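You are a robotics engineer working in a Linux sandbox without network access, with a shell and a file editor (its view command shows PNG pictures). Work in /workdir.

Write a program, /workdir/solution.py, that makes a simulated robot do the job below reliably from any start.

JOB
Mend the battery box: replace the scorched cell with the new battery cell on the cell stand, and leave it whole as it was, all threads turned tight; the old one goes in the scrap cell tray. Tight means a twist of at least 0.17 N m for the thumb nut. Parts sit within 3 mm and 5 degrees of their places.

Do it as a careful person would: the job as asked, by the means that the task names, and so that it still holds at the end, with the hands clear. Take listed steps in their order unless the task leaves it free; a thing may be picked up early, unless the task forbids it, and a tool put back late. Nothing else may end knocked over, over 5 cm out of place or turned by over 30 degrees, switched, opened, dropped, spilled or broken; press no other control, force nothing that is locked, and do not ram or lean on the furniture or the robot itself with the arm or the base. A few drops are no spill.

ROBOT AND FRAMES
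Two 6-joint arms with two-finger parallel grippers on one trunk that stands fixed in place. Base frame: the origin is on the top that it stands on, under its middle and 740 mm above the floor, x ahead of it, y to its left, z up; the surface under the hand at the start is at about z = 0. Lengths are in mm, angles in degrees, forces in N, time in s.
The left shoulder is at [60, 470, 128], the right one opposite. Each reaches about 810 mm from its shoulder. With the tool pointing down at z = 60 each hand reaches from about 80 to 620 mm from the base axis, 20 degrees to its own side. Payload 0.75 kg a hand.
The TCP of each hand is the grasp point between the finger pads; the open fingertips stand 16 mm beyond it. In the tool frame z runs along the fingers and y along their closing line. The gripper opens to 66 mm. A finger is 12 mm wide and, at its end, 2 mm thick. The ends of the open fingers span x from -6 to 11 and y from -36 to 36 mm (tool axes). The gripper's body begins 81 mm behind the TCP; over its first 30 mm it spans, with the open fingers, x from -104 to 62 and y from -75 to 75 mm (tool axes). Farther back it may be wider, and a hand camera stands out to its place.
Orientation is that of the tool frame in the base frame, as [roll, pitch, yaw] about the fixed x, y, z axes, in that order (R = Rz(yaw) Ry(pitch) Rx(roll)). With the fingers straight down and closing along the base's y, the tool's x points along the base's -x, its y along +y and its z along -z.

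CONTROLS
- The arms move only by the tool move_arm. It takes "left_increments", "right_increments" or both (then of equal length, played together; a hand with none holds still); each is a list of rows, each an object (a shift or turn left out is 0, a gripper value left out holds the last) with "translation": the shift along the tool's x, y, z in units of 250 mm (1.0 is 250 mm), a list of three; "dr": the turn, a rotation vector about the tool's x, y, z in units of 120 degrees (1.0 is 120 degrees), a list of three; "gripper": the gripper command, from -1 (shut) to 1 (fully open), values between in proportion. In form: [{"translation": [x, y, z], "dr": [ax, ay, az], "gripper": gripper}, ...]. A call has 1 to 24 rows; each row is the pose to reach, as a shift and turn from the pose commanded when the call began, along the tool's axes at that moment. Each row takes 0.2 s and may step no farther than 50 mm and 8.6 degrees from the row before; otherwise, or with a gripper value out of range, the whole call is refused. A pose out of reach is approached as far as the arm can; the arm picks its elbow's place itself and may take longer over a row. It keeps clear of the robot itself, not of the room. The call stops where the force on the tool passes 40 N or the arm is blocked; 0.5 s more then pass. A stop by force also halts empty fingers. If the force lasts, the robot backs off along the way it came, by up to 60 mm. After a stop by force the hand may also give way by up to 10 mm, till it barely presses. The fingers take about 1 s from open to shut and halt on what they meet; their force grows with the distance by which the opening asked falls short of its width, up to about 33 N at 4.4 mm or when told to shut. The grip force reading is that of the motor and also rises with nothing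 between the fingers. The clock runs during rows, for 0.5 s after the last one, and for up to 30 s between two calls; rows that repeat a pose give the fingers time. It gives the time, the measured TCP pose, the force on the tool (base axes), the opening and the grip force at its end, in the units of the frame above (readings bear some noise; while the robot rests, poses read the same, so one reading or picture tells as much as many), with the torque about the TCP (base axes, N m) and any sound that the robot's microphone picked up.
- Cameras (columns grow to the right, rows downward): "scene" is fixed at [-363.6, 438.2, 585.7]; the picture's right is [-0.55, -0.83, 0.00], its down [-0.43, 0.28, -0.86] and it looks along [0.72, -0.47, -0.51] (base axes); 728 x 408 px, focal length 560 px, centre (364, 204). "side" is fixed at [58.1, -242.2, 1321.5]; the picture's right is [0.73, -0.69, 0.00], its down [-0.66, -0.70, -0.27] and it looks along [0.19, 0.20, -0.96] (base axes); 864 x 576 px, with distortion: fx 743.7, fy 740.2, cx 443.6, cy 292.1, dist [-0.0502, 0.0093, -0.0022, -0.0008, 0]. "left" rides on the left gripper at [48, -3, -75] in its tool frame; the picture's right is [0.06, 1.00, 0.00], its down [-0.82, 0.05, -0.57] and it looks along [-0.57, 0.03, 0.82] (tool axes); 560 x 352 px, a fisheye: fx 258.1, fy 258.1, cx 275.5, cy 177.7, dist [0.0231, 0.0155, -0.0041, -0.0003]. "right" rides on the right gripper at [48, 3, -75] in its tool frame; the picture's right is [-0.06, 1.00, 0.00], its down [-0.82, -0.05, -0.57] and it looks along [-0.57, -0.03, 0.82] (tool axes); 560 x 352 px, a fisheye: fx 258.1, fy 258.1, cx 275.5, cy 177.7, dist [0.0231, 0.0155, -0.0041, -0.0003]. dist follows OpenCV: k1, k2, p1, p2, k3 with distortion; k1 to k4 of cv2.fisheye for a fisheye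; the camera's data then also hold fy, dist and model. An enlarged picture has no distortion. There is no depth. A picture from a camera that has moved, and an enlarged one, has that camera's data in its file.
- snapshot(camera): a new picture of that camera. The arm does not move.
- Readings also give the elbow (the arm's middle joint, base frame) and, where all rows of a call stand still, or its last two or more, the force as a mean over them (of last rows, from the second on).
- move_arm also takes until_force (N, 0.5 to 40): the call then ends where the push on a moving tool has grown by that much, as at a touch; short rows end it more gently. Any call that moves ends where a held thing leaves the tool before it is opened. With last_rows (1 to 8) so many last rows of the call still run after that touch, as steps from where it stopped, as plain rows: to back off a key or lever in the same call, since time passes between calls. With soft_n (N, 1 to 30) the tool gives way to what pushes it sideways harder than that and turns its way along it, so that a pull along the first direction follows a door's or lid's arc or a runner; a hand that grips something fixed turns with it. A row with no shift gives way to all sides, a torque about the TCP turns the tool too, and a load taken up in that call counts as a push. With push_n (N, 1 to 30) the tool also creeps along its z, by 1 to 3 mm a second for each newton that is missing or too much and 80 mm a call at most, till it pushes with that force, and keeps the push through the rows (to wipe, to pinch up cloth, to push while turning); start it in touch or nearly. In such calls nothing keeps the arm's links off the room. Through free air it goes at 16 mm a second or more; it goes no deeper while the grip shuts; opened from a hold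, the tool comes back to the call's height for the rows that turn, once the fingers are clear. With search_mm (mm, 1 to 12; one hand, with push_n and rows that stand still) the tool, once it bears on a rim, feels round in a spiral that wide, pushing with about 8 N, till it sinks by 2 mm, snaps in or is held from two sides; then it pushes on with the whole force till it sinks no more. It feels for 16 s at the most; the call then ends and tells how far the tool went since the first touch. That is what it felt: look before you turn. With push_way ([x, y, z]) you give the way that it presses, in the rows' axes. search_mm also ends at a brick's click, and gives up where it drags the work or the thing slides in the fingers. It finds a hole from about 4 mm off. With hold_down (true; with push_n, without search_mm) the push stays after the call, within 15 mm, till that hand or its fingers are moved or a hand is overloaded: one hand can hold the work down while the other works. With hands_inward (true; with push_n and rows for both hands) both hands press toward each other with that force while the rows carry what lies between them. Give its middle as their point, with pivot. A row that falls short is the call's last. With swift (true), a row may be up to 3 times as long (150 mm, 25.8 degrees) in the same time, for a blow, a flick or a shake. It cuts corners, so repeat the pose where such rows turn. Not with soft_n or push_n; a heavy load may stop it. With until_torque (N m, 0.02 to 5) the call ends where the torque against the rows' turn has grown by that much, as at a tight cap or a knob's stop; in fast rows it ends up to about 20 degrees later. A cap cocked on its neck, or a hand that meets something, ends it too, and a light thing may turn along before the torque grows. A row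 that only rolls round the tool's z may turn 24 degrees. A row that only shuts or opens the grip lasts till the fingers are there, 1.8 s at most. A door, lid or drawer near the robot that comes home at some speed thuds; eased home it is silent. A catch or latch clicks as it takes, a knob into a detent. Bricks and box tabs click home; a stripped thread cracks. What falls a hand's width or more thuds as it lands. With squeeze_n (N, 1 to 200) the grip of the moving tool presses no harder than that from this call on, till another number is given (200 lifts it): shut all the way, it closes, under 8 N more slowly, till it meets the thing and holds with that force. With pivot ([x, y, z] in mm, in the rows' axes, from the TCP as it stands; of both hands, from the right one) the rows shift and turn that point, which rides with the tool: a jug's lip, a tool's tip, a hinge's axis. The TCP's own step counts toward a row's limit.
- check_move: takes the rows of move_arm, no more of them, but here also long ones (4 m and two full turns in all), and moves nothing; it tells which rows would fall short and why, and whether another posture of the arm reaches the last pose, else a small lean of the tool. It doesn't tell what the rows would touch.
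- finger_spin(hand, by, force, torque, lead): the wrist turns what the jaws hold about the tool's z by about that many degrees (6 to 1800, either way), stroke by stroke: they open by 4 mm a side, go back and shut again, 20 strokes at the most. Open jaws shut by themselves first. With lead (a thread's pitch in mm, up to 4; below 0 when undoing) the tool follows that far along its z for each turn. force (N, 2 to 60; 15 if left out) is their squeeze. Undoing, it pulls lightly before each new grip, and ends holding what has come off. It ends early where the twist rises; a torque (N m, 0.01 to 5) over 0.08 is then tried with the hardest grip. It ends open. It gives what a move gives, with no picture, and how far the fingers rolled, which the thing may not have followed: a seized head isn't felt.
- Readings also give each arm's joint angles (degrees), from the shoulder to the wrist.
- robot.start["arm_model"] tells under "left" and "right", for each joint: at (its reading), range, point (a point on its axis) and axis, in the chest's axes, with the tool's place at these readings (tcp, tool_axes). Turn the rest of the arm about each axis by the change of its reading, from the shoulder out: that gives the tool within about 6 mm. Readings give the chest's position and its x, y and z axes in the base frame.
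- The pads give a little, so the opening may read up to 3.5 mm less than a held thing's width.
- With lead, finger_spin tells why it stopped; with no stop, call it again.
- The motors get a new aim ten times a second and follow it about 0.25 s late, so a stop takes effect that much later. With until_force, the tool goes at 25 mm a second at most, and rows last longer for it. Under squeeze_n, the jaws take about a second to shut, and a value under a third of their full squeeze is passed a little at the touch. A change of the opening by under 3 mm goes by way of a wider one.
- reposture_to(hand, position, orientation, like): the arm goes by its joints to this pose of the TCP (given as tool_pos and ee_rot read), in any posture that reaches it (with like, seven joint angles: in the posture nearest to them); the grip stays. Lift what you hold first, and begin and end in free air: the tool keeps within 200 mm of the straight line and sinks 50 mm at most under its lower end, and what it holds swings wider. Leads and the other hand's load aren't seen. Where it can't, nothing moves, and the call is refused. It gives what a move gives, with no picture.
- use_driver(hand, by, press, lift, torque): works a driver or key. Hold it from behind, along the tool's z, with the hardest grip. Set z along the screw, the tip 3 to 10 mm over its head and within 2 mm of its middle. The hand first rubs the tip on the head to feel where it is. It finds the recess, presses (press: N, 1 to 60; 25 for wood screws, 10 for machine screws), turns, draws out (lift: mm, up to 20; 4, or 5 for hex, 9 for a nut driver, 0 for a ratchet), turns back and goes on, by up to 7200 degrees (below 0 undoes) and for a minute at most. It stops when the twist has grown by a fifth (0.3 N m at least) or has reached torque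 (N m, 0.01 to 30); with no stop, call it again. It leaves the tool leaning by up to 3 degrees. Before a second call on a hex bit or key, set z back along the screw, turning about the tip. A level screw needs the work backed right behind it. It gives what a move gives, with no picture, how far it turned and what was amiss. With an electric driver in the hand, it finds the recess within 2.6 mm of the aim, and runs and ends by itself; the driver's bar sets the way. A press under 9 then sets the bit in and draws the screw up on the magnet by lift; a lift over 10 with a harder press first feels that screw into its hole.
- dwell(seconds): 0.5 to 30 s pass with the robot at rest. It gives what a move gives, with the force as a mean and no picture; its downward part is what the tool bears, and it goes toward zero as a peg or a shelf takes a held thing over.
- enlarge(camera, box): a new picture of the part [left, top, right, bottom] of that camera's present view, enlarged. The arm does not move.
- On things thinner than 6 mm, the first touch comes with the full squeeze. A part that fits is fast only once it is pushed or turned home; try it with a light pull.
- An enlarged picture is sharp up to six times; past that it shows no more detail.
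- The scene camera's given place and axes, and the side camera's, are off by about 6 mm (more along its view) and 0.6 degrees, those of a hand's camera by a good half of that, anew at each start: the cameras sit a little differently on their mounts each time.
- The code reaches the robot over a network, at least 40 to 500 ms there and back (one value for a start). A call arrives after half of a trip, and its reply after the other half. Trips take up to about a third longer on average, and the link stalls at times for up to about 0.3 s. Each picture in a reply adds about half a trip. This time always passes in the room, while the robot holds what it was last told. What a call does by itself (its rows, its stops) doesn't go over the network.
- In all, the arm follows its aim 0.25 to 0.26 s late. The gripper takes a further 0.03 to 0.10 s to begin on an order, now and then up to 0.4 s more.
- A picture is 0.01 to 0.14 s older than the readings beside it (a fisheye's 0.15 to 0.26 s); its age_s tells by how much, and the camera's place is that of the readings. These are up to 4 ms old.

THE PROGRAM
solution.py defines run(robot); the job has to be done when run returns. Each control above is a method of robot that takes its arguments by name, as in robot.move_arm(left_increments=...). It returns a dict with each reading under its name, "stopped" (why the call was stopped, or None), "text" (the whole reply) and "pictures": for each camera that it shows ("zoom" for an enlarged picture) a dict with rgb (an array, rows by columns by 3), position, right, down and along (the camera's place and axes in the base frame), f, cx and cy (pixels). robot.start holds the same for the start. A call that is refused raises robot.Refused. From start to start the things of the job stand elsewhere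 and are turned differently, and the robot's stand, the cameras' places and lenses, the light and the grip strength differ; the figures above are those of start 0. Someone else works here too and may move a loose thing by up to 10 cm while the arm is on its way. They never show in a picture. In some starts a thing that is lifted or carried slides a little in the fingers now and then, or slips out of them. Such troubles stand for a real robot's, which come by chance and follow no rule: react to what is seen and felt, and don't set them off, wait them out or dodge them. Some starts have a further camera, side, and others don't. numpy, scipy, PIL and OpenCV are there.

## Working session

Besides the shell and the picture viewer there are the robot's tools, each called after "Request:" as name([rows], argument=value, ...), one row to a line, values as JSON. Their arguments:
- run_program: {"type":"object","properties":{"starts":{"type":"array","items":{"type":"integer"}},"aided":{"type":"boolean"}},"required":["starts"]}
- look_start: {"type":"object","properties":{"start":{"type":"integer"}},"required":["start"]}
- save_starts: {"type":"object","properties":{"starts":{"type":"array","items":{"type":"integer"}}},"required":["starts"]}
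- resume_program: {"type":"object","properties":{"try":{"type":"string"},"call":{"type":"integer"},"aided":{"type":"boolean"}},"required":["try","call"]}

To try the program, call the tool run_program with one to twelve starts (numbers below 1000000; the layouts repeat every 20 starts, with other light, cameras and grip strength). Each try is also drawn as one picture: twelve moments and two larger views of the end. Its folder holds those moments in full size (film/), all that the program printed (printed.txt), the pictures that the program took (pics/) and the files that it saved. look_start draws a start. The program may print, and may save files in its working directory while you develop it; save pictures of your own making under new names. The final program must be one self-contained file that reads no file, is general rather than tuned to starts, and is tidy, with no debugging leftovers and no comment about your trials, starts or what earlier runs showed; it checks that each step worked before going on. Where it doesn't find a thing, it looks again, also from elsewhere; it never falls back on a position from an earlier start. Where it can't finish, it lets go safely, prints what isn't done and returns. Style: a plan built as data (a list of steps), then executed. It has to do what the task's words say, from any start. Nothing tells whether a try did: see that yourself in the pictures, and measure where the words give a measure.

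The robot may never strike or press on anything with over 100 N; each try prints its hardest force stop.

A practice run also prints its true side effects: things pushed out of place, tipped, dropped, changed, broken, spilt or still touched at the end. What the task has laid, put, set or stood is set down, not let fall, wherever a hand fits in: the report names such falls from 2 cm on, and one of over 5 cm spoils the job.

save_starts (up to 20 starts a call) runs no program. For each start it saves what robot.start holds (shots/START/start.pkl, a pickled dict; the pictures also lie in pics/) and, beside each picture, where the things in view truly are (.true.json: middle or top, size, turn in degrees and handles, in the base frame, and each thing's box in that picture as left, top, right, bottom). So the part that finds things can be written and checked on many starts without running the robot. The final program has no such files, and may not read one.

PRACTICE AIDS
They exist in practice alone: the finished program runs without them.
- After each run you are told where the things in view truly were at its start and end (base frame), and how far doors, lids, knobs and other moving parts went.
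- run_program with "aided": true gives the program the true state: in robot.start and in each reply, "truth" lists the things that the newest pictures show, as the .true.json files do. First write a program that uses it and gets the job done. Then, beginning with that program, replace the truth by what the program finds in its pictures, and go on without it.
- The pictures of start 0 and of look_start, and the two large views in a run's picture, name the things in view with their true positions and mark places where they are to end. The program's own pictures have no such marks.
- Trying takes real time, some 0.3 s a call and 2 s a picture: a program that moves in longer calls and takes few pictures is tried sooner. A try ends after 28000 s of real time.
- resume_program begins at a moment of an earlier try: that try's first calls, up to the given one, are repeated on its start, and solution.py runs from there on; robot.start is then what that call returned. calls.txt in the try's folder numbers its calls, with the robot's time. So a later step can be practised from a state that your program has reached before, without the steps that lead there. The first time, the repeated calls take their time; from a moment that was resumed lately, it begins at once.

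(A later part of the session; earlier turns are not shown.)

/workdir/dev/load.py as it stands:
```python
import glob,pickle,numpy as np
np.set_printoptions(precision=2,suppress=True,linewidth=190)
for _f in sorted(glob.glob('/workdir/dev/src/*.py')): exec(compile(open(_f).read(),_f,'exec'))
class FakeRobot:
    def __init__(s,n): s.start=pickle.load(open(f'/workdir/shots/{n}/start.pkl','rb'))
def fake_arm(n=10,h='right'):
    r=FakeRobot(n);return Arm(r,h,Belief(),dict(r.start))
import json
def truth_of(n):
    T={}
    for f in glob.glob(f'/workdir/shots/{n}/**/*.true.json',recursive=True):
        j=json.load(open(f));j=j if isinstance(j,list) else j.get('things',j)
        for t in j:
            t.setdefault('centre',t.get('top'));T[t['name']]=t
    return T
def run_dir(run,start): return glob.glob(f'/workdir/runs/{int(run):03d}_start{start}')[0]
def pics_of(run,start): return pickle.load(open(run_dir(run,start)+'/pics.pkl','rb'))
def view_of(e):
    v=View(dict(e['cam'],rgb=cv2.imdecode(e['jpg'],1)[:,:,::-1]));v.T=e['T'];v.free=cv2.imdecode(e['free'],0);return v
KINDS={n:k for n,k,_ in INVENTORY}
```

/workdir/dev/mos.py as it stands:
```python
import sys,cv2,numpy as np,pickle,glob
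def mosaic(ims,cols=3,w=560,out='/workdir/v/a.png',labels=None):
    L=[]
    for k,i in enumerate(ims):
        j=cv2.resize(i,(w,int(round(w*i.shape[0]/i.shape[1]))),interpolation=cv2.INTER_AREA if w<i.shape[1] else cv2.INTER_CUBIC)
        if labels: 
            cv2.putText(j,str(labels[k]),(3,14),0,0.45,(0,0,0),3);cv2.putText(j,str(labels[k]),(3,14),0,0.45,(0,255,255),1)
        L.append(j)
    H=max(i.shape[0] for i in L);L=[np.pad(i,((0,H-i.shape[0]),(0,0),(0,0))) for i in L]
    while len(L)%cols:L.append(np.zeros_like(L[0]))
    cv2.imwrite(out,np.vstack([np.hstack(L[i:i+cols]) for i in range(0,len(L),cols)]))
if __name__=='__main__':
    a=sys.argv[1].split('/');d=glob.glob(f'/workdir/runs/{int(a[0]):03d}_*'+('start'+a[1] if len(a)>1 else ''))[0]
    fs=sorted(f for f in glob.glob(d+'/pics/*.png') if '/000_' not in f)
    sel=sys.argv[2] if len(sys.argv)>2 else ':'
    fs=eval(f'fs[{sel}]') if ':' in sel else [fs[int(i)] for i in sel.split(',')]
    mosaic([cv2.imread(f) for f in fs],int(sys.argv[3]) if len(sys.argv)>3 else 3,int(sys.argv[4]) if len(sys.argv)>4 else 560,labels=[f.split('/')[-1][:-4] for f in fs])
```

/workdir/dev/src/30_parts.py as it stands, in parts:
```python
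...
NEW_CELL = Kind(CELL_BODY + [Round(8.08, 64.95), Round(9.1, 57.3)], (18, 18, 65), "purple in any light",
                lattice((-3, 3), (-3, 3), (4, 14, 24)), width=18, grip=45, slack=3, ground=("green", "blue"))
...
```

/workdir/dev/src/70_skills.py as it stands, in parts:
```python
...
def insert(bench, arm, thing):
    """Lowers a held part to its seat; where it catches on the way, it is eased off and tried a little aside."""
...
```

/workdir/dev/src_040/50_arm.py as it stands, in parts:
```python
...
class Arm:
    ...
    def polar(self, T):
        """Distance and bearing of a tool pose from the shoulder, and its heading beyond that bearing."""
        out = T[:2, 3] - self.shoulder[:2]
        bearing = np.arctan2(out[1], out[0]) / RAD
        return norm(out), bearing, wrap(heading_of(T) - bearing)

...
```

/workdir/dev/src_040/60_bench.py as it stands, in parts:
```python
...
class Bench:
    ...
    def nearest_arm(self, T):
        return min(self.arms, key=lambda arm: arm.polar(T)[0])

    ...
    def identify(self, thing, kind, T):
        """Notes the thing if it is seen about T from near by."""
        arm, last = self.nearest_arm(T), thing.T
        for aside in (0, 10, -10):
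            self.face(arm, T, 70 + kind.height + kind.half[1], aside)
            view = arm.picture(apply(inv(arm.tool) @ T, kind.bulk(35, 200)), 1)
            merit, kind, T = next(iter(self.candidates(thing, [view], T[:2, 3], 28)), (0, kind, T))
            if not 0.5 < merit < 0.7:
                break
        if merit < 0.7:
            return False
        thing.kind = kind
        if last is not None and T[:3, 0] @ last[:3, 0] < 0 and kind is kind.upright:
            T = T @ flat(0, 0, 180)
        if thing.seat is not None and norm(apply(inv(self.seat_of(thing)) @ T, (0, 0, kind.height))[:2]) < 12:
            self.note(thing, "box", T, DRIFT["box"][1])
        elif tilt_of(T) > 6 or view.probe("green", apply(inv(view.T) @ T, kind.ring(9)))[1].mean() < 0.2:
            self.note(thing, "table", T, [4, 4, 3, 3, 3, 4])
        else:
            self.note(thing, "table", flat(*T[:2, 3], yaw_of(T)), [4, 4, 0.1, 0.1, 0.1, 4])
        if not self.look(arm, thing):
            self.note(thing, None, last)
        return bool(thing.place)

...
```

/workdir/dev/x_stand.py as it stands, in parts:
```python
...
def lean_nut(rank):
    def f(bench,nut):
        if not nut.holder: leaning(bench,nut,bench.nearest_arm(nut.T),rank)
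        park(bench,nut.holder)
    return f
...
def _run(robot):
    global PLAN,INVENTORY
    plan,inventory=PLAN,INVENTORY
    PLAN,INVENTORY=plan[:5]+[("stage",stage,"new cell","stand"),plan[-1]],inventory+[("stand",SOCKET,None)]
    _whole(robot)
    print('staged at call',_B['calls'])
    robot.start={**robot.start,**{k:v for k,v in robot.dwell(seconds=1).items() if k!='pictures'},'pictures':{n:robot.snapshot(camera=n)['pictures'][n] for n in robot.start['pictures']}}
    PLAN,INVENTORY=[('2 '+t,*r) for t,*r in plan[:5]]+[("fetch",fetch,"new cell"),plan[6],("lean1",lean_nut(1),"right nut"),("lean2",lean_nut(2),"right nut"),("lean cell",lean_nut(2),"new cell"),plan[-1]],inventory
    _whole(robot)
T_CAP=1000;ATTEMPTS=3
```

Request:
run_program(starts=[3004,3007,3009,3024,3027,3000], aided=true)

```text
start 3004: the program ran to its end; ended at 1001 s after 526 calls; force stops 0; side effects: none; picture: runs/042_start3004/film.png
truly, at the start (base frame, mm): battery cell middle [227.0, -236.0, 33.0], turned -121.0 degrees; battery hood middle [160.0, -90.0, 63.0], turned -90.0 degrees; thumb nut middle [160.0, -24.0, 109.0], turned -90.0 degrees; thumb nut middle [160.0, -156.0, 109.0], turned -90.0 degrees; scrap cell tray top [140.0, 240.0, 3.0], turned -90.0 degrees; battery box leaflet middle [382.0, -170.0, 133.0], turned -91.0 degrees; cell carrier middle [160.0, -90.0, 60.0], turned -90.0 degrees; scrap cell tray middle [140.0, 240.0, 15.0], turned -90.0 degrees; cell stand middle [100.0, -330.0, 9.0], turned -90.0 degrees
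truly, at the end (base frame, mm): battery cell middle [85.0, -169.0, 33.0], turned 112.0 degrees; battery hood middle [161.0, -91.0, 63.0], turned -90.0 degrees; thumb nut middle [161.0, -25.0, 109.0], turned -90.0 degrees; thumb nut middle [5.0, -180.0, 8.0], turned 53.0 degrees; scrap cell tray top [140.0, 240.0, 3.0], turned -90.0 degrees; cell carrier middle [161.0, -91.0, 60.0], turned -90.0 degrees; cell stand middle [100.0, -331.0, 9.0], turned -90.0 degrees; steel weight middle [-115.0, 110.0, 10.0], turned -92.0 degrees; battery box leaflet middle [382.0, -170.0, 133.0], turned -91.0 degrees; scrap cell tray middle [140.0, 240.0, 15.0], turned -90.0 degrees
Done: the cell is replaced, the box closed and both nuts are tight.
staged at call 173
2 find the new cell and the scrap tray: the new cell is nowhere to be seen
t 999.7 calls 526 pics 132

start 3007: the program ran to its end; ended at 866 s after 563 calls; force stops 0; side effects: none; picture: runs/042_start3007/film.png
truly, at the start (base frame, mm): battery cell middle [53.0, -131.0, 33.0], turned 78.0 degrees; battery hood middle [160.0, -90.0, 63.0], turned -90.0 degrees; thumb nut middle [160.0, -24.0, 109.0], turned -90.0 degrees; thumb nut middle [160.0, -156.0, 109.0], turned -90.0 degrees; scrap cell tray top [140.0, 240.0, 3.0], turned -90.0 degrees; battery box leaflet middle [360.0, -179.0, 133.0], turned -74.0 degrees; scrap cell tray middle [140.0, 240.0, 15.0], turned -90.0 degrees; cell stand middle [100.0, -330.0, 9.0], turned -90.0 degrees; fan yoke middle [305.0, 845.0, 56.0], turned -90.0 degrees; cell carrier middle [160.0, -90.0, 60.0], turned -90.0 degrees
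truly, at the end (base frame, mm): battery cell middle [81.0, -171.0, 33.0], turned 122.0 degrees; battery hood middle [159.0, -89.0, 63.0], turned -90.0 degrees; thumb nut middle [159.0, -23.0, 109.0], turned -90.0 degrees; thumb nut middle [0.0, -171.0, 8.0], turned 54.0 degrees; scrap cell tray top [140.0, 240.0, 3.0], turned -90.0 degrees; battery box leaflet middle [360.0, -179.0, 133.0], turned -74.0 degrees; cell stand middle [101.0, -331.0, 9.0], turned -90.0 degrees; scrap cell tray middle [140.0, 240.0, 15.0], turned -90.0 degrees
Done: the cell is replaced, the box closed and both nuts are tight.
staged at call 163
t 865.6 calls 563 pics 135

start 3009: the program ran to its end; ended at 1002 s after 487 calls; force stops 0; side effects: bb nut is still touched; picture: runs/042_start3009/film.png
truly, at the start (base frame, mm): battery cell middle [335.0, -53.0, 33.0], turned 150.0 degrees; battery hood middle [210.0, -90.0, 63.0], turned -90.0 degrees; thumb nut middle [210.0, -24.0, 109.0], turned -90.0 degrees; thumb nut middle [210.0, -156.0, 109.0], turned -90.0 degrees; scrap cell tray top [190.0, 240.0, 3.0], turned -90.0 degrees; cell stand middle [150.0, -330.0, 9.0], turned -90.0 degrees; battery box leaflet middle [506.0, -58.0, 133.0], turned -96.0 degrees; cell carrier middle [210.0, -90.0, 60.0], turned -90.0 degrees; scrap cell tray middle [190.0, 240.0, 15.0], turned -90.0 degrees; fan yoke middle [355.0, 845.0, 56.0], turned -90.0 degrees
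truly, at the end (base frame, mm): battery cell middle [134.0, -164.0, 33.0], turned 91.0 degrees; battery hood middle [210.0, -90.0, 63.0], turned -90.0 degrees; thumb nut middle [210.0, -24.0, 109.0], turned -90.0 degrees; thumb nut middle [245.0, -243.0, 11.0], turned -7.0 degrees; scrap cell tray top [190.0, 240.0, 3.0], turned -90.0 degrees; cell stand middle [150.0, -331.0, 9.0], turned -90.0 degrees; cell carrier middle [210.0, -90.0, 60.0], turned -90.0 degrees; battery box leaflet middle [506.0, -58.0, 133.0], turned -96.0 degrees; scrap cell tray middle [190.0, 240.0, 15.0], turned -90.0 degrees
Done: the cell is replaced, the box closed and both nuts are tight.
staged at call 168
2 find the new cell and the scrap tray: the new cell is nowhere to be seen
t 1000.0 calls 487 pics 131

start 3024: the program ran to its end; ended at 677 s after 410 calls; force stops 0; side effects: none; picture: runs/042_start3024/film.png
truly, at the start (base frame, mm): battery cell middle [227.0, -236.0, 33.0], turned -121.0 degrees; battery hood middle [160.0, -90.0, 63.0], turned -90.0 degrees; thumb nut middle [160.0, -24.0, 109.0], turned -90.0 degrees; thumb nut middle [160.0, -156.0, 109.0], turned -90.0 degrees; scrap cell tray top [140.0, 240.0, 3.0], turned -90.0 degrees; battery box leaflet middle [382.0, -170.0, 133.0], turned -91.0 degrees; cell stand middle [100.0, -330.0, 9.0], turned -90.0 degrees; cell carrier middle [160.0, -90.0, 60.0], turned -90.0 degrees
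truly, at the end (base frame, mm): battery cell middle [100.0, -331.0, 37.0], turned 141.0 degrees; battery hood middle [160.0, -90.0, 63.0], turned -90.0 degrees; thumb nut middle [160.0, -24.0, 109.0], turned -90.0 degrees; thumb nut middle [160.0, -156.0, 109.0], turned -90.0 degrees; scrap cell tray top [140.0, 240.0, 3.0], turned -90.0 degrees; cell stand middle [100.0, -330.0, 9.0], turned -90.0 degrees; battery box leaflet middle [382.0, -170.0, 133.0], turned -91.0 degrees; scrap cell tray middle [140.0, 240.0, 15.0], turned -90.0 degrees
Done: the cell is replaced, the box closed and both nuts are tight.
staged at call 162
2 find the new cell and the scrap tray: the new cell is nowhere to be seen
Not done: 2 find the new cell and the scrap tray; fetch; take off the right thumb nut; lean1; lean2; lean cell
t 676.8 calls 410 pics 127

start 3027: the program ran to its end; ended at 801 s after 426 calls; force stops 0; side effects: none; picture: runs/042_start3027/film.png
truly, at the start (base frame, mm): battery cell middle [53.0, -131.0, 33.0], turned 78.0 degrees; battery hood middle [160.0, -90.0, 63.0], turned -90.0 degrees; thumb nut middle [160.0, -24.0, 109.0], turned -90.0 degrees; thumb nut middle [160.0, -156.0, 109.0], turned -90.0 degrees; scrap cell tray top [140.0, 240.0, 3.0], turned -90.0 degrees; battery box leaflet middle [360.0, -179.0, 133.0], turned -74.0 degrees; cell stand middle [100.0, -330.0, 9.0], turned -90.0 degrees; cell carrier middle [160.0, -90.0, 60.0], turned -90.0 degrees; scrap cell tray middle [140.0, 240.0, 15.0], turned -90.0 degrees
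truly, at the end (base frame, mm): battery cell middle [100.0, -329.0, 37.0], turned -82.0 degrees; battery hood middle [160.0, -90.0, 63.0], turned -90.0 degrees; thumb nut middle [160.0, -24.0, 109.0], turned -90.0 degrees; thumb nut middle [160.0, -156.0, 109.0], turned -90.0 degrees; scrap cell tray top [140.0, 240.0, 3.0], turned -90.0 degrees; battery box leaflet middle [360.0, -179.0, 133.0], turned -74.0 degrees; cell stand middle [100.0, -330.0, 9.0], turned -90.0 degrees; scrap cell tray middle [140.0, 240.0, 15.0], turned -90.0 degrees
Done: the cell is replaced, the box closed and both nuts are tight.
staged at call 161
2 find the new cell and the scrap tray: the new cell is nowhere to be seen
Not done: 2 find the new cell and the scrap tray; fetch; take off the right thumb nut; lean1; lean2; lean cell
t 801.0 calls 426 pics 132

start 3000: the program ran to its end; ended at 792 s after 479 calls; force stops 0; side effects: none; picture: runs/042_start3000/film.png
truly, at the start (base frame, mm): battery cell middle [142.0, -82.0, 33.0], turned 170.0 degrees; battery hood middle [310.0, -40.0, 63.0], turned -90.0 degrees; thumb nut middle [310.0, 26.0, 109.0], turned -90.0 degrees; thumb nut middle [310.0, -106.0, 109.0], turned -90.0 degrees; scrap cell tray top [290.0, 290.0, 3.0], turned -90.0 degrees; cell carrier middle [310.0, -40.0, 60.0], turned -90.0 degrees; battery box leaflet middle [546.0, -71.0, 133.0], turned -71.0 degrees; cell stand middle [250.0, -280.0, 9.0], turned -90.0 degrees; scrap cell tray middle [290.0, 290.0, 15.0], turned -90.0 degrees; steel weight middle [35.0, 160.0, 10.0], turned -92.0 degrees
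truly, at the end (base frame, mm): battery cell middle [234.0, -145.0, 33.0], turned 151.0 degrees; battery hood middle [310.0, -41.0, 63.0], turned -90.0 degrees; thumb nut middle [309.0, 25.0, 109.0], turned -90.0 degrees; thumb nut middle [294.0, -206.0, 8.0], turned -28.0 degrees; scrap cell tray top [290.0, 290.0, 3.0], turned -90.0 degrees; scrap cell tray middle [290.0, 290.0, 15.0], turned -90.0 degrees; cell stand middle [250.0, -280.0, 9.0], turned -90.0 degrees
Done: the cell is replaced, the box closed and both nuts are tight.
staged at call 160
t 792.3 calls 479 pics 122
```

```bash
cd /workdir && for s in 3024 3027 3004 3009 3007; do echo "#### $s"; grep -E "==|cands|identify|new cell table|TROUBLE" runs/042_start$s/log.txt | awk '/== 2 find the new/{p=1} /== fetch/{p=0} p' | cut -c1-165 | sed -n '4,20p'; done
```

```text
#### 3024
 394.6 c271     cands [(0.86, 0, [137.0, 244.0, 1.0], 1, 0), (0.42, 0, [117.0, 264.0, -0.0], -89, 0), (0.41, 0, [117.0, 264.0, -1.0], -89, 0)]
 397.9 c273   cands [(0.71, 0, [102.0, -323.0, 1.0], 0, 1), (0.61, 0, [100.0, -347.0, -5.0], 0, 0), (0.55, 1, [99.0, -355.0, -1.0], -2, 0)]
 397.9 c273   > identify new cell
 415.7 c278     cands [(0.16, 1, [114.0, -311.0, -1.0], -49, 1), (0.12, 1, [104.0, -350.0, -1.0], -133, 0), (0.11, 1, [87.0, -345.0, 1.0], 138, 0)]
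 415.7 c278   > identify new cell
 419.1 c280     cands [(0.11, 1, [73.0, -355.0, -0.0], 130, 0), (0.09, 1, [126.0, -331.0, -1.0], -97, 0), (0.08, 1, [123.0, -337.0, 0.0], -125, 0)]
 419.1 c280   > identify new cell
 421.5 c282     cands [(0.14, 1, [76.0, -295.0, -0.0], 42, 1), (0.13, 1, [64.0, -318.0, 0.0], 79, 0), (0.11, 1, [110.0, -306.0, -0.0], -18, 1)]
 431.1 c286     cands []
 436.1 c289     cands []
 440.8 c292     cands [(0.48, 0, [103.0, -325.0, 0.0], 0, 1), (0.38, 1, [98.0, -331.0, -0.0], -67, 0), (0.23, 1, [78.0, -297.0, 0.0], 39, 0)]
 440.8 c292     > identify new cell
 444.5 c295       cands []
 449.9 c298     cands []
 460.6 c303     cands []
 464.2 c306     cands []
 467.9 c309     cands [(0.57, 1, [101.0, -359.0, -1.0], 18, 0), (0.55, 0, [102.0, -329.0, 2.0], 0, 0), (0.48, 0, [104.0, -345.0, -3.0], 0, 0)]
#### 3027
 442.6 c270     cands [(0.99, 0, [138.0, 241.0, 1.0], 0, 0), (0.99, 0, [138.0, 241.0, 1.0], 0, 0), (0.41, 0, [119.0, 260.0, -2.0], -90, 0)]
 446.4 c272   cands [(0.69, 0, [93.0, -336.0, -1.0], 0, 0), (0.67, 0, [94.0, -322.0, 6.0], 0, 1), (0.62, 0, [93.0, -326.0, 3.0], 0, 0)]
 446.4 c272   > identify new cell
 464.7 c277     cands [(0.48, 0, [95.0, -325.0, 3.0], -1, 2), (0.12, 1, [110.0, -308.0, 2.0], -39, 1), (0.12, 1, [118.0, -319.0, 0.0], -78, 0)]
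 464.7 c277   > identify new cell
 471.4 c281     cands [(0.46, 0, [94.0, -328.0, 4.0], 0, 1), (0.14, 1, [98.0, -335.0, -1.0], 28, 1), (0.11, 1, [95.0, -335.0, 0.0], 169, 0)]
 471.4 c281   > identify new cell
 477.6 c284     cands [(0.61, 0, [93.0, -326.0, 5.0], 3, 1), (0.18, 1, [86.0, -331.0, 0.0], -63, 0), (0.16, 1, [88.0, -333.0, 1.0], -47, 0)]
 484.6 c287     cands [(0.66, 0, [94.0, -327.0, 5.0], -1, 0), (0.14, 1, [115.0, -326.0, 1.0], -86, 0), (0.1, 1, [114.0, -320.0, 0.0], -56, 1)]
 491.7 c290     cands [(0.65, 0, [96.0, -328.0, 4.0], 1, 1), (0.17, 0, [89.0, -324.0, -1.0], 0, 1), (0.12, 1, [101.0, -306.0, 1.0], -24, 0)]
 503.9 c294     cands []
 510.5 c297     cands []
 515.6 c300     cands [(0.52, 0, [95.0, -327.0, 0.0], 0, 0), (0.22, 1, [112.0, -336.0, 0.0], -122, 0), (0.17, 1, [61.0, -305.0, 1.0], 60, 0)]
 515.6 c300     > identify new cell
 519.4 c303       cands [(0.47, 0, [95.0, -328.0, 4.0], 3, 1), (0.27, 0, [95.0, -324.0, -1.0], -4, 1), (0.11, 1, [102.0, -307.0, 1.0], -20, 1)]
 526.5 c306     cands [(0.03, 1, [64.0, -309.0, -0.0], 67, 0), (0.03, 1, [73.0, -296.0, 0.0], 39, 0), (0.01, 1, [112.0, -295.0, 0.0], -38, 0)]
 539.1 c311     cands []
#### 3004
 480.7 c283     cands [(1.0, 0, [140.0, 239.0, 1.0], 0, 0), (1.0, 0, [140.0, 239.0, 1.0], 0, 0), (1.0, 0, [140.0, 239.0, 1.0], 0, 0)]
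 484.8 c285   cands [(0.85, 0, [97.0, -328.0, 0.0], 0, 0), (0.76, 0, [95.0, -340.0, -0.0], 0, 0), (0.73, 0, [93.0, -354.0, -7.0], 0, 1)]
 484.8 c285   > identify new cell
 501.3 c289     cands [(0.48, 0, [97.0, -331.0, 4.0], -7, 0), (0.48, 0, [97.0, -332.0, 5.0], 1, 1), (0.11, 1, [118.0, -327.0, 0.0], -77, 0)]
 501.3 c289   > identify new cell
 506.6 c292     cands [(0.47, 0, [97.0, -332.0, 4.0], 4, 1), (0.14, 1, [104.0, -330.0, 1.0], 107, 0), (0.12, 1, [116.0, -372.0, 0.0], -135, 0)]
 506.6 c292   > identify new cell
 512.1 c295     cands [(0.08, 1, [117.0, -368.0, 0.0], -136, 0), (0.07, 1, [100.0, -353.0, -0.0], -173, 0), (0.05, 1, [84.0, -352.0, 0.0], 150, 0)]
 520.7 c298     cands []
 525.5 c301     cands []
 530.4 c304     cands [(0.48, 0, [96.0, -330.0, 1.0], 0, 1), (0.44, 0, [99.0, -331.0, 0.0], 0, 1), (0.2, 1, [113.0, -319.0, -0.0], -58, 0)]
 530.4 c304     > identify new cell
 536.5 c308       cands [(0.5, 0, [96.0, -328.0, 4.0], -1, 2), (0.15, 1, [99.0, -306.0, 1.0], -3, 0), (0.12, 1, [120.0, -328.0, 0.0], -91, 0)]
 543.8 c311     cands [(0.35, 1, [93.0, -323.0, 1.0], 76, 0), (0.2, 1, [101.0, -291.0, 1.0], -18, 0), (0.16, 1, [68.0, -327.0, 0.0], 123, 0)]
 556.5 c316     cands []
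 561.0 c319     cands []
 566.2 c322     cands [(0.65, 1, [96.0, -352.0, 1.0], 4, 0), (0.62, 0, [96.0, -342.0, -2.0], 0, 0), (0.62, 0, [96.0, -326.0, 4.0], 0, 0)]
#### 3009
 502.2 c277     cands [(0.96, 0, [188.0, 235.0, -1.0], 0, 0), (0.95, 0, [188.0, 235.0, -1.0], 0, 0), (0.48, 0, [169.0, 254.0, -4.0], -90, 0)]
 506.6 c279   cands [(0.8, 0, [146.0, -336.0, -0.0], 0, 1), (0.73, 0, [146.0, -339.0, 3.0], 0, 0), (0.65, 0, [142.0, -360.0, -5.0], 0, 1)]
 506.6 c279   > identify new cell
 522.6 c283     cands [(0.39, 0, [130.0, -344.0, -0.0], 1, 1), (0.19, 1, [143.0, -337.0, -1.0], -81, 0), (0.19, 1, [147.0, -329.0, 1.0], -34, 1)]
 522.6 c283   > identify new cell
 529.7 c286     cands []
 529.7 c286   > identify new cell
 533.9 c289     cands [(0.32, 0, [133.0, -348.0, -0.0], -2, 0), (0.22, 1, [111.0, -349.0, -0.0], 104, 0), (0.21, 1, [118.0, -358.0, -2.0], 147, 0)]
 541.9 c292     cands []
 546.8 c295     cands [(0.53, 1, [127.0, -326.0, -0.0], 63, 0), (0.46, 0, [143.0, -335.0, -1.0], 0, 0), (0.43, 1, [140.0, -332.0, 0.0], -126, 0)]
 546.8 c295     > identify new cell
 552.7 c298       cands [(0.4, 0, [138.0, -338.0, -1.0], -5, 1), (0.28, 1, [150.0, -333.0, 1.0], -60, 0), (0.21, 1, [113.0, -347.0, -2.0], 103, 0)]
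 561.0 c302     cands [(0.68, 0, [146.0, -336.0, -1.0], 0, 1), (0.54, 0, [127.0, -338.0, -0.0], 0, 0), (0.52, 1, [111.0, -335.0, -0.0], 87, 0)]
 566.3 c305     cands [(0.28, 1, [-97.0, 200.0, -0.0], 124, 0), (0.24, 1, [-96.0, 229.0, 1.0], 55, 0), (0.16, 1, [-54.0, 236.0, -0.0], -52, 0)]
 578.8 c310     cands []
 584.1 c313     cands []
 589.6 c316     cands [(0.65, 1, [153.0, -373.0, 2.0], 180, 0), (0.6, 1, [155.0, -407.0, 4.0], -174, 0), (0.54, 1, [150.0, -369.0, -3.0], 11, 0)]
#### 3007
 394.1 c273     cands [(0.97, 0, [138.0, 241.0, 1.0], 0, 0), (0.41, 0, [158.0, 261.0, 4.0], -90, 1), (0.41, 0, [119.0, 261.0, -2.0], -90, 1)]
 397.3 c275   cands [(0.86, 0, [101.0, -326.0, 0.0], 0, 0), (0.6, 0, [100.0, -329.0, 3.0], 0, 0), (0.6, 1, [103.0, -362.0, -2.0], -172, 0)]
 397.3 c275   > identify new cell
 412.9 c279     cands [(0.46, 0, [102.0, -329.0, 4.0], -2, 0), (0.12, 1, [89.0, -310.0, -0.0], 36, 0), (0.11, 1, [67.0, -350.0, 1.0], 123, 0)]
 412.9 c279   > identify new cell
 417.3 c282     cands [(0.45, 0, [102.0, -329.0, 3.0], 4, 0), (0.1, 1, [105.0, -337.0, 0.0], -156, 0), (0.08, 1, [96.0, -335.0, 0.0], 135, 0)]
 426.2 c285     cands []
 431.7 c288     cands []
 435.7 c291     cands [(0.5, 0, [103.0, -329.0, -0.0], 0, 0), (0.33, 1, [116.0, -347.0, 0.0], -143, 0), (0.21, 1, [80.0, -296.0, -0.0], 32, 0)]
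 435.7 c291     > identify new cell
 440.6 c295       cands [(0.46, 0, [102.0, -329.0, 4.0], 14, 0), (0.12, 1, [90.0, -310.0, -1.0], 33, 0), (0.11, 1, [123.0, -324.0, 1.0], -79, 0)]
 446.9 c298     cands [(0.25, 1, [77.0, -328.0, -1.0], 114, 0), (0.23, 1, [78.0, -311.0, -0.0], 66, 0), (0.16, 1, [125.0, -303.0, -1.0], -58, 0)]
 458.8 c303     cands []
 462.2 c306     cands []
 466.6 c309     cands [(0.64, 1, [103.0, -355.0, -1.0], 4, 0), (0.58, 0, [102.0, -330.0, 3.0], 0, 0), (0.55, 1, [103.0, -356.0, -0.0], -176, 0)]
 466.6 c309     > identify new cell
 478.1 c313       cands [(0.51, 0, [102.0, -329.0, 4.0], -2, 1), (0.17, 1, [81.0, -323.0, 0.0], 76, 0), (0.16, 1, [122.0, -320.0, -1.0], -66, 0)]
```

```bash
cd /workdir/dev && cat > /tmp/m.py <<'E'
import sys;sys.path.insert(0,'/workdir/dev')
from load import *
from mos import mosaic
ims=[];lab=[]
for s in (3024,3027,3004,3009):
    P=pics_of(42,s);i=[k for k,e in enumerate(P) if 'tray' in e['tag']][1]
    for k in range(i+1,i+6):
        v=view_of(P[k]);ims.append(v.rgb[:,:,::-1].copy());lab.append(f'{s}:{k} {v.T[:3,3].round()}')
mosaic(ims,5,320,labels=lab)
E
python3 /tmp/m.py
```

```text
(no output)
```

View /workdir/v/a.png

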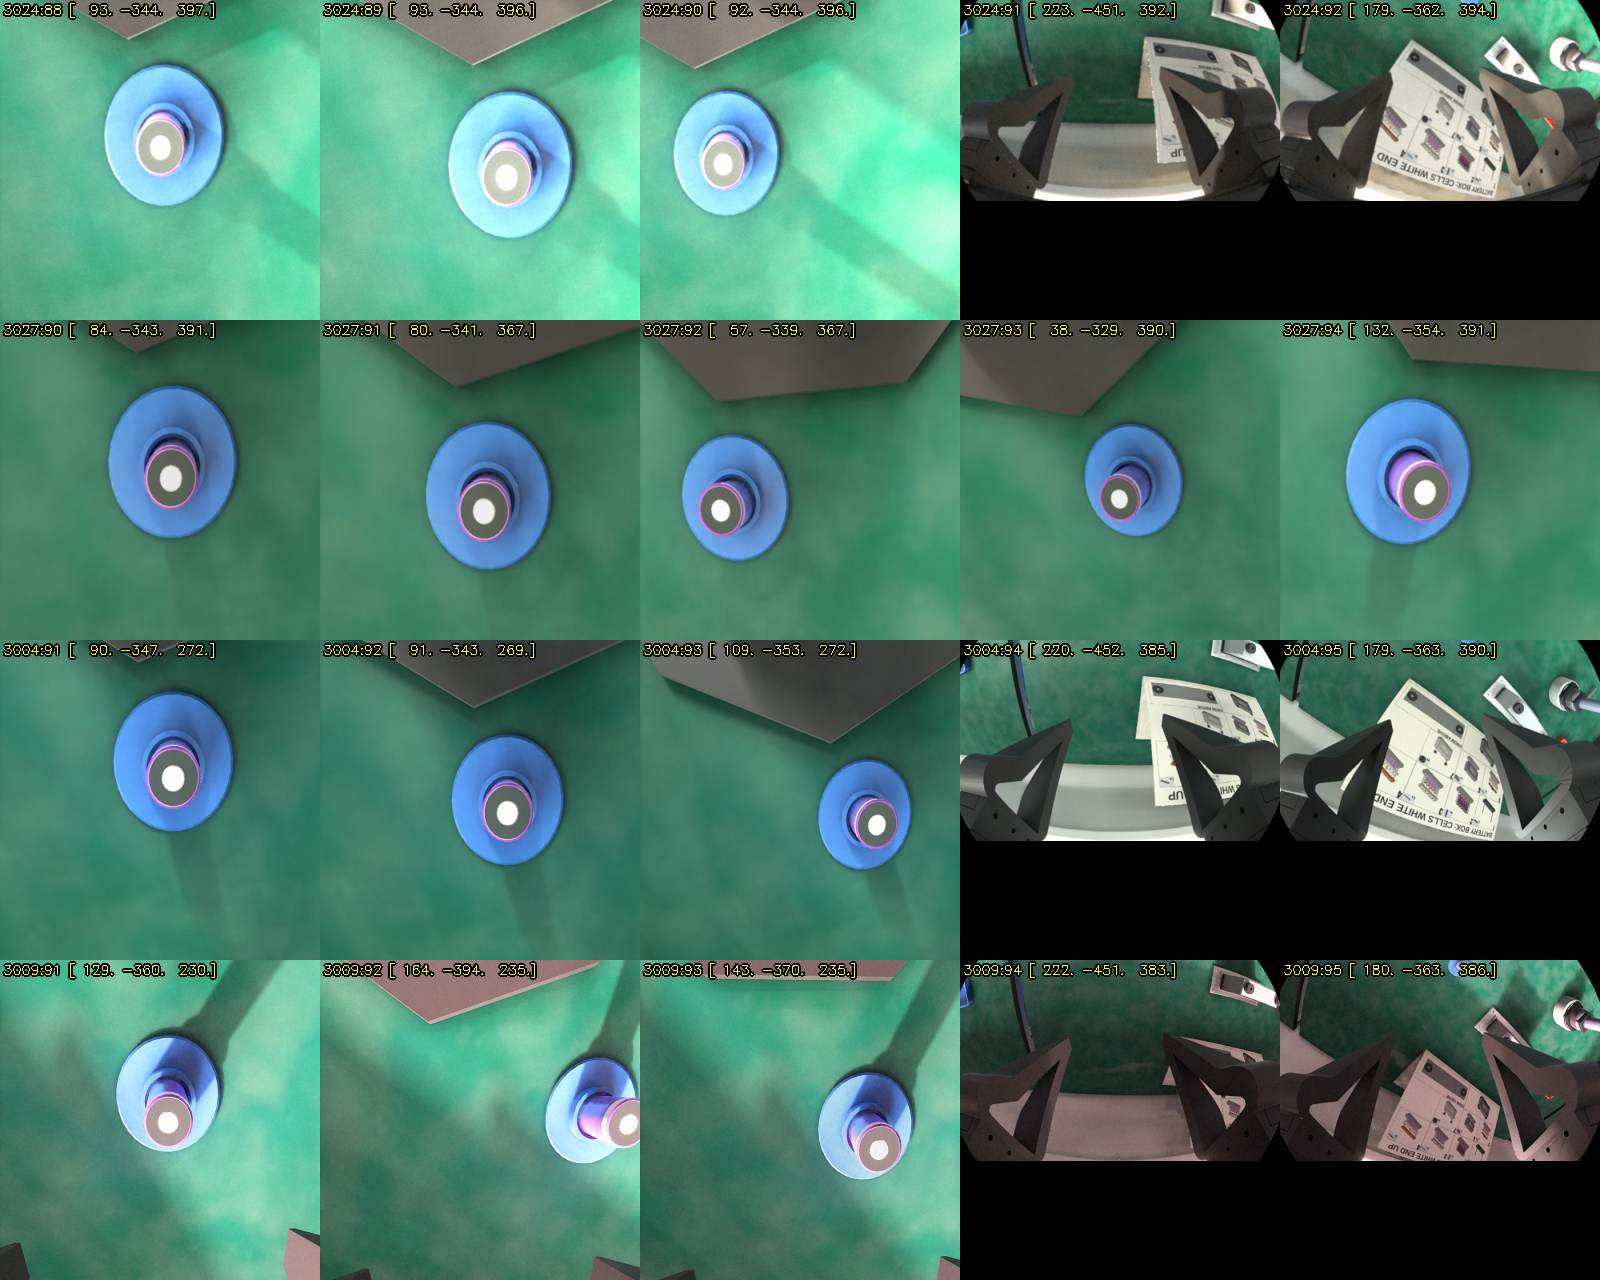

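```bash
cd /workdir/dev && python3 - <<'E'
s=open('src/60_bench.py').read()
a='''        arm, last = self.nearest_arm(T), thing.T
        for aside in (0, 10, -10):
'''
b='''        arm, last = self.nearest_arm(T), thing.T
        sidelong = kind.upright is NEW_CELL and arm.polar(T)[0] < 230       # else its cap would hide its sleeve
        for aside in (-35, 35, -25) if sidelong else (0, 10, -10):
'''
assert a in s;open('src/60_bench.py','w').write(s.replace(a,b))
s=open('x_stand.py').read()
s=s.replace(',plan[6],("lean1",lean_nut(1),"right nut"),("lean2",lean_nut(2),"right nut"),("lean cell",lean_nut(2),"new cell"),plan[-1]]',',plan[-1]]').replace('T_CAP=1000','T_CAP=700')
open('x_stand.py','w').write(s)
E
./mk.sh "$(cat x_stand.py)"
cd ..; for s in 3004 3007 3000 3009; do echo "#### $s"; awk '/== fetch/{p=1} p' runs/042_start$s/log.txt | grep -E "==|hold \[|TROUBLE|FAIL|!!| hand ok" | sed -E 's/n[0-9]+ \[[^]]*\]//' | cut -c1-175 | grep -vE "hand ok 0\.[89]"; done
```

```text
1965 solution.py
#### 3004
 640.7 c347 == fetch cpu 87
 640.7 c347   hold [-6.4  0.   3.   0.  25.  -0. ] overlap 0
 712.8 c390   hold [0. 0. 0. 0. 0. 0.] overlap 0
 759.0 c421 == take off the right thumb nut cpu 102
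 917.0 c482 == lean1 cpu 123
 917.0 c482   hold [-6.4  0.   3.   0.  25.  -0. ] overlap 0
 987.1 c519 == lean2 cpu 143
 987.1 c519   hold [  7.1  -0.    0.   -0.  -25.    0. ] overlap 0
#### 3007
 487.2 c318 == fetch cpu 78
 487.2 c318   hold [-6.4  0.   3.   0.  25.  -0. ] overlap 0
 541.0 c363   hold [0. 0. 0. 0. 0. 0.] overlap 0
 578.8 c396 == take off the right thumb nut cpu 85
 714.2 c457 == lean1 cpu 101
 714.2 c457   hold [-6.4  0.   3.   0.  25.  -0. ] overlap 0
 762.7 c490 == lean2 cpu 114
 762.7 c490   hold [  7.1  -0.    0.   -0.  -25.    0. ] overlap 0
 812.8 c525 == lean cell cpu 127
 812.8 c525   hold [  7.1  -0.    0.   -0.  -25.    0. ] overlap 0
 856.3 c560 == take the hands clear cpu 130
#### 3000
 432.5 c279 == fetch cpu 67
 432.5 c279   hold [0. 0. 0. 0. 0. 0.] overlap 0
 472.9 c310 == take off the right thumb nut cpu 70
 620.3 c371 == lean1 cpu 86
 620.3 c371   hold [-6.4  0.   3.   0.  25.  -0. ] overlap 0
 684.4 c408 == lean2 cpu 103
 684.4 c408   hold [  7.1  -0.    0.   -0.  -25.    0. ] overlap 0
 711.8 c427   p114 r right nut hand ok 1.00  at [ 290.1 -209.8   21.9] tilt 1.0 in [ 4.2 -0.1 19.1] TRUE [ 295. -207.   30.] tilt 1 yaw -28.0 d [-2.6  1.  -0.5]
 740.9 c443 == lean cell cpu 115
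 740.9 c443   hold [  7.1  -0.    0.   -0.  -25.    0. ] overlap 0
 785.1 c477 == take the hands clear cpu 117
#### 3009
 709.9 c364 == fetch cpu 92
 709.9 c364   hold [0. 0. 0. 0. 0. 0.] overlap 0
 764.5 c398 == take off the right thumb nut cpu 95
 932.2 c458 == lean1 cpu 118
 932.2 c458   hold [-6.4  0.   3.   0.  25.  -0. ] overlap 0
```

```bash
cd /workdir && grep -n "sidelong" solution.py && tail -14 solution.py && diff -r dev/src dev/src_040; ls runs | tail -2
```

```text
1188:        sidelong = kind.upright is NEW_CELL and arm.polar(T)[0] < 230       # else its cap would hide its sleeve
1189:        for aside in (-35, 35, -25) if sidelong else (0, 10, -10):
            let_go(bench,arm,"table",cell.world,[2,2,2,1,1,1]);bench.look(arm,stand,cell);return
    raise Trouble("not in the stand")
def fetch(bench,cell): park(bench,bring(bench,cell,[bench.arms[0]],neatly=True))
_whole=_run
def _run(robot):
    global PLAN,INVENTORY
    plan,inventory=PLAN,INVENTORY
    PLAN,INVENTORY=plan[:5]+[("stage",stage,"new cell","stand"),plan[-1]],inventory+[("stand",SOCKET,None)]
    _whole(robot)
    print('staged at call',_B['calls'])
    robot.start={**robot.start,**{k:v for k,v in robot.dwell(seconds=1).items() if k!='pictures'},'pictures':{n:robot.snapshot(camera=n)['pictures'][n] for n in robot.start['pictures']}}
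    PLAN,INVENTORY=[('2 '+t,*r) for t,*r in plan[:5]]+[("fetch",fetch,"new cell"),plan[-1]],inventory
    _whole(robot)
T_CAP=700;ATTEMPTS=3
diff -r dev/src/30_parts.py dev/src_040/30_parts.py
39c39
<         leans, shifts = (0, -25, 25) if self is self.upright else [0], (0, -1, 1) if self.leeway else [0]
---
>         ways = lattice((0, -25, 25), range(0, 360, 360 if self.round else self.period), (0, -1, 1))
41c41
<                 for lean, turn, y in lattice(leans, range(0, 360, 360 if self.round else self.period), shifts)[1:]]
---
>                 for lean, turn, y in ways[1:] if self.leeway or not (lean or y)]
87c87
< NEW_CELL = Kind(CELL_BODY + [Round(8.08, 64.95), Round(9.1, 57.3)], (18, 18, 65), "purple in any light",
---
> NEW_CELL = Kind(CELL_BODY + [Round(8.08, 64.95), Round(9.1, 57.3)], (18, 18, 65), "purple",
diff -r dev/src/40_vision.py dev/src_040/40_vision.py
29,30c29,30
<                 "purple": (gr < -0.1) & (gb < -0.22), "purple in any light": (gr + gb < -0.2) & (gb < -0.22),
<                 "blue": (gr > 0.1) & (gb < -0.2), "red": (gr < -0.1) & (abs(gb) < -0.7 * gr)}
---
>                 "blue": (gr > 0.1) & (gb < -0.2), "purple": (gr < -0.1) & (gb < -0.22),
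>                 "red": (gr < -0.1) & (abs(gb) < -0.7 * gr)}
diff -r dev/src/60_bench.py dev/src_040/60_bench.py
240,241c240
<         sidelong = kind.upright is NEW_CELL and arm.polar(T)[0] < 230       # else its cap would hide its sleeve
<         for aside in (-35, 35, -25) if sidelong else (0, 10, -10):
---
>         for aside in (0, 10, -10):
diff -r dev/src/70_skills.py dev/src_040/70_skills.py
139,140c139
<     askew = 4 if kind.round else 1      # the other hand passes on a small part more easily than a long one
<     ways.sort(key=lambda way: ((way.overlap + 20) * (1 + askew * (way.rank > 0) + 2 * (way.arm not in arms)),
---
>     ways.sort(key=lambda way: ((way.overlap + 20) * (1 + (way.rank > 0) + 2 * (way.arm not in arms)),
042_start3024
042_start3027
```

Request:
run_program(starts=[3024,3027,3009,3019,3014,3016], aided=true)

```text
start 3024: the program ran to its end; ended at 464 s after 315 calls; force stops 0; side effects: none; picture: runs/043_start3024/film.png
truly, at the start (base frame, mm): battery cell middle [227.0, -236.0, 33.0], turned -121.0 degrees; battery hood middle [160.0, -90.0, 63.0], turned -90.0 degrees; thumb nut middle [160.0, -24.0, 109.0], turned -90.0 degrees; thumb nut middle [160.0, -156.0, 109.0], turned -90.0 degrees; scrap cell tray top [140.0, 240.0, 3.0], turned -90.0 degrees; battery box leaflet middle [382.0, -170.0, 133.0], turned -91.0 degrees; cell stand middle [100.0, -330.0, 9.0], turned -90.0 degrees; cell carrier middle [160.0, -90.0, 60.0], turned -90.0 degrees
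truly, at the end (base frame, mm): battery cell middle [79.0, -183.0, 33.0], turned -154.0 degrees; battery hood middle [160.0, -90.0, 63.0], turned -90.0 degrees; thumb nut middle [160.0, -24.0, 109.0], turned -90.0 degrees; thumb nut middle [160.0, -156.0, 109.0], turned -90.0 degrees; scrap cell tray top [140.0, 240.0, 3.0], turned -90.0 degrees; cell stand middle [100.0, -330.0, 9.0], turned -90.0 degrees; battery box leaflet middle [382.0, -170.0, 133.0], turned -91.0 degrees; scrap cell tray middle [140.0, 240.0, 15.0], turned -90.0 degrees
stage: the right hand does not reach [  86. -313.  356.]
Not done: stage
staged at call 160
Done: the cell is replaced, the box closed and both nuts are tight.
t 464.4 calls 315 pics 93

start 3027: the program ran to its end; ended at 581 s after 351 calls; force stops 0; side effects: none; picture: runs/043_start3027/film.png
truly, at the start (base frame, mm): battery cell middle [53.0, -131.0, 33.0], turned 78.0 degrees; battery hood middle [160.0, -90.0, 63.0], turned -90.0 degrees; thumb nut middle [160.0, -24.0, 109.0], turned -90.0 degrees; thumb nut middle [160.0, -156.0, 109.0], turned -90.0 degrees; scrap cell tray top [140.0, 240.0, 3.0], turned -90.0 degrees; battery box leaflet middle [360.0, -179.0, 133.0], turned -74.0 degrees; cell stand middle [100.0, -330.0, 9.0], turned -90.0 degrees; cell carrier middle [160.0, -90.0, 60.0], turned -90.0 degrees; scrap cell tray middle [140.0, 240.0, 15.0], turned -90.0 degrees
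truly, at the end (base frame, mm): battery cell middle [85.0, -170.0, 33.0], turned -39.0 degrees; battery hood middle [160.0, -90.0, 63.0], turned -90.0 degrees; thumb nut middle [160.0, -24.0, 109.0], turned -90.0 degrees; thumb nut middle [160.0, -156.0, 109.0], turned -90.0 degrees; scrap cell tray top [140.0, 240.0, 3.0], turned -90.0 degrees; battery box leaflet middle [360.0, -179.0, 133.0], turned -74.0 degrees; cell stand middle [98.0, -330.0, 9.0], turned -90.0 degrees; scrap cell tray middle [140.0, 240.0, 15.0], turned -90.0 degrees
Done: the cell is replaced, the box closed and both nuts are tight.
staged at call 162
t 581.3 calls 351 pics 102

start 3009: the program ran to its end; ended at 592 s after 316 calls; force stops 0; side effects: none; picture: runs/043_start3009/film.png
truly, at the start (base frame, mm): battery cell middle [335.0, -53.0, 33.0], turned 150.0 degrees; battery hood middle [210.0, -90.0, 63.0], turned -90.0 degrees; thumb nut middle [210.0, -24.0, 109.0], turned -90.0 degrees; thumb nut middle [210.0, -156.0, 109.0], turned -90.0 degrees; scrap cell tray top [190.0, 240.0, 3.0], turned -90.0 degrees; cell stand middle [150.0, -330.0, 9.0], turned -90.0 degrees; battery box leaflet middle [506.0, -58.0, 133.0], turned -96.0 degrees; cell carrier middle [210.0, -90.0, 60.0], turned -90.0 degrees; scrap cell tray middle [190.0, 240.0, 15.0], turned -90.0 degrees; fan yoke middle [355.0, 845.0, 56.0], turned -90.0 degrees
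truly, at the end (base frame, mm): battery cell middle [133.0, -165.0, 33.0], turned 66.0 degrees; battery hood middle [210.0, -90.0, 63.0], turned -90.0 degrees; thumb nut middle [210.0, -24.0, 109.0], turned -90.0 degrees; thumb nut middle [210.0, -156.0, 109.0], turned -90.0 degrees; scrap cell tray top [190.0, 240.0, 3.0], turned -90.0 degrees; cell stand middle [150.0, -330.0, 9.0], turned -90.0 degrees; scrap cell tray middle [190.0, 240.0, 15.0], turned -90.0 degrees
Done: the cell is replaced, the box closed and both nuts are tight.
staged at call 160
t 591.6 calls 316 pics 98

start 3019: the program ran to its end; ended at 487 s after 334 calls; force stops 0; side effects: none; picture: runs/043_start3019/film.png
truly, at the start (base frame, mm): battery cell middle [180.0, -323.0, 33.0], turned 27.0 degrees; battery hood middle [310.0, -90.0, 63.0], turned -90.0 degrees; thumb nut middle [310.0, -24.0, 109.0], turned -90.0 degrees; thumb nut middle [310.0, -156.0, 109.0], turned -90.0 degrees; scrap cell tray top [290.0, 240.0, 3.0], turned -90.0 degrees; cell carrier middle [310.0, -90.0, 60.0], turned -90.0 degrees; battery box leaflet middle [590.0, 22.0, 133.0], turned -82.0 degrees; cell stand middle [250.0, -330.0, 9.0], turned -90.0 degrees; scrap cell tray middle [290.0, 240.0, 15.0], turned -90.0 degrees; steel weight middle [35.0, 110.0, 10.0], turned -92.0 degrees
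truly, at the end (base frame, mm): battery cell middle [226.0, -143.0, 33.0], turned 84.0 degrees; battery hood middle [310.0, -90.0, 63.0], turned -90.0 degrees; thumb nut middle [310.0, -24.0, 109.0], turned -90.0 degrees; thumb nut middle [310.0, -156.0, 109.0], turned -90.0 degrees; scrap cell tray top [290.0, 240.0, 3.0], turned -90.0 degrees; cell stand middle [250.0, -330.0, 9.0], turned -90.0 degrees; scrap cell tray middle [290.0, 240.0, 15.0], turned -90.0 degrees
Done: the cell is replaced, the box closed and both nuts are tight.
staged at call 170
t 486.7 calls 334 pics 107

start 3014: the program ran to its end; ended at 508 s after 302 calls; force stops 0; side effects: none; picture: runs/043_start3014/film.png
truly, at the start (base frame, mm): battery cell middle [289.0, -27.0, 33.0], turned -6.0 degrees; battery hood middle [160.0, -40.0, 63.0], turned -90.0 degrees; thumb nut middle [160.0, 26.0, 109.0], turned -90.0 degrees; thumb nut middle [160.0, -106.0, 109.0], turned -90.0 degrees; scrap cell tray top [140.0, 290.0, 3.0], turned -90.0 degrees; battery box leaflet middle [449.0, -86.0, 133.0], turned -90.0 degrees; cell carrier middle [160.0, -40.0, 60.0], turned -90.0 degrees; cell stand middle [100.0, -280.0, 9.0], turned -90.0 degrees; scrap cell tray middle [140.0, 290.0, 15.0], turned -90.0 degrees
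truly, at the end (base frame, mm): battery cell middle [134.0, -182.0, 33.0], turned 15.0 degrees; battery hood middle [160.0, -40.0, 63.0], turned -90.0 degrees; thumb nut middle [160.0, 26.0, 109.0], turned -90.0 degrees; thumb nut middle [160.0, -106.0, 109.0], turned -90.0 degrees; scrap cell tray top [140.0, 290.0, 3.0], turned -90.0 degrees; scrap cell tray middle [140.0, 290.0, 15.0], turned -90.0 degrees; cell stand middle [100.0, -279.0, 9.0], turned -90.0 degrees
Done: the cell is replaced, the box closed and both nuts are tight.
staged at call 154
t 508.0 calls 302 pics 95

start 3016: the program ran to its end; ended at 453 s after 316 calls; force stops 0; side effects: none; picture: runs/043_start3016/film.png
truly, at the start (base frame, mm): battery cell middle [57.0, -166.0, 33.0], turned 122.0 degrees; battery hood middle [210.0, -90.0, 63.0], turned -90.0 degrees; thumb nut middle [210.0, -24.0, 109.0], turned -90.0 degrees; thumb nut middle [210.0, -156.0, 109.0], turned -90.0 degrees; scrap cell tray top [190.0, 240.0, 3.0], turned -90.0 degrees; battery box leaflet middle [430.0, -155.0, 133.0], turned -107.0 degrees; cell stand middle [150.0, -330.0, 9.0], turned -90.0 degrees; cell carrier middle [210.0, -90.0, 60.0], turned -90.0 degrees; scrap cell tray middle [190.0, 240.0, 15.0], turned -90.0 degrees
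truly, at the end (base frame, mm): battery cell middle [126.0, -171.0, 33.0], turned 93.0 degrees; battery hood middle [210.0, -90.0, 63.0], turned -90.0 degrees; thumb nut middle [210.0, -24.0, 109.0], turned -90.0 degrees; thumb nut middle [210.0, -156.0, 109.0], turned -90.0 degrees; scrap cell tray top [190.0, 240.0, 3.0], turned -90.0 degrees; cell stand middle [149.0, -330.0, 9.0], turned -90.0 degrees; scrap cell tray middle [190.0, 240.0, 15.0], turned -90.0 degrees; battery box leaflet middle [430.0, -155.0, 133.0], turned -107.0 degrees
Done: the cell is replaced, the box closed and both nuts are tight.
staged at call 160
t 453.3 calls 316 pics 97
```

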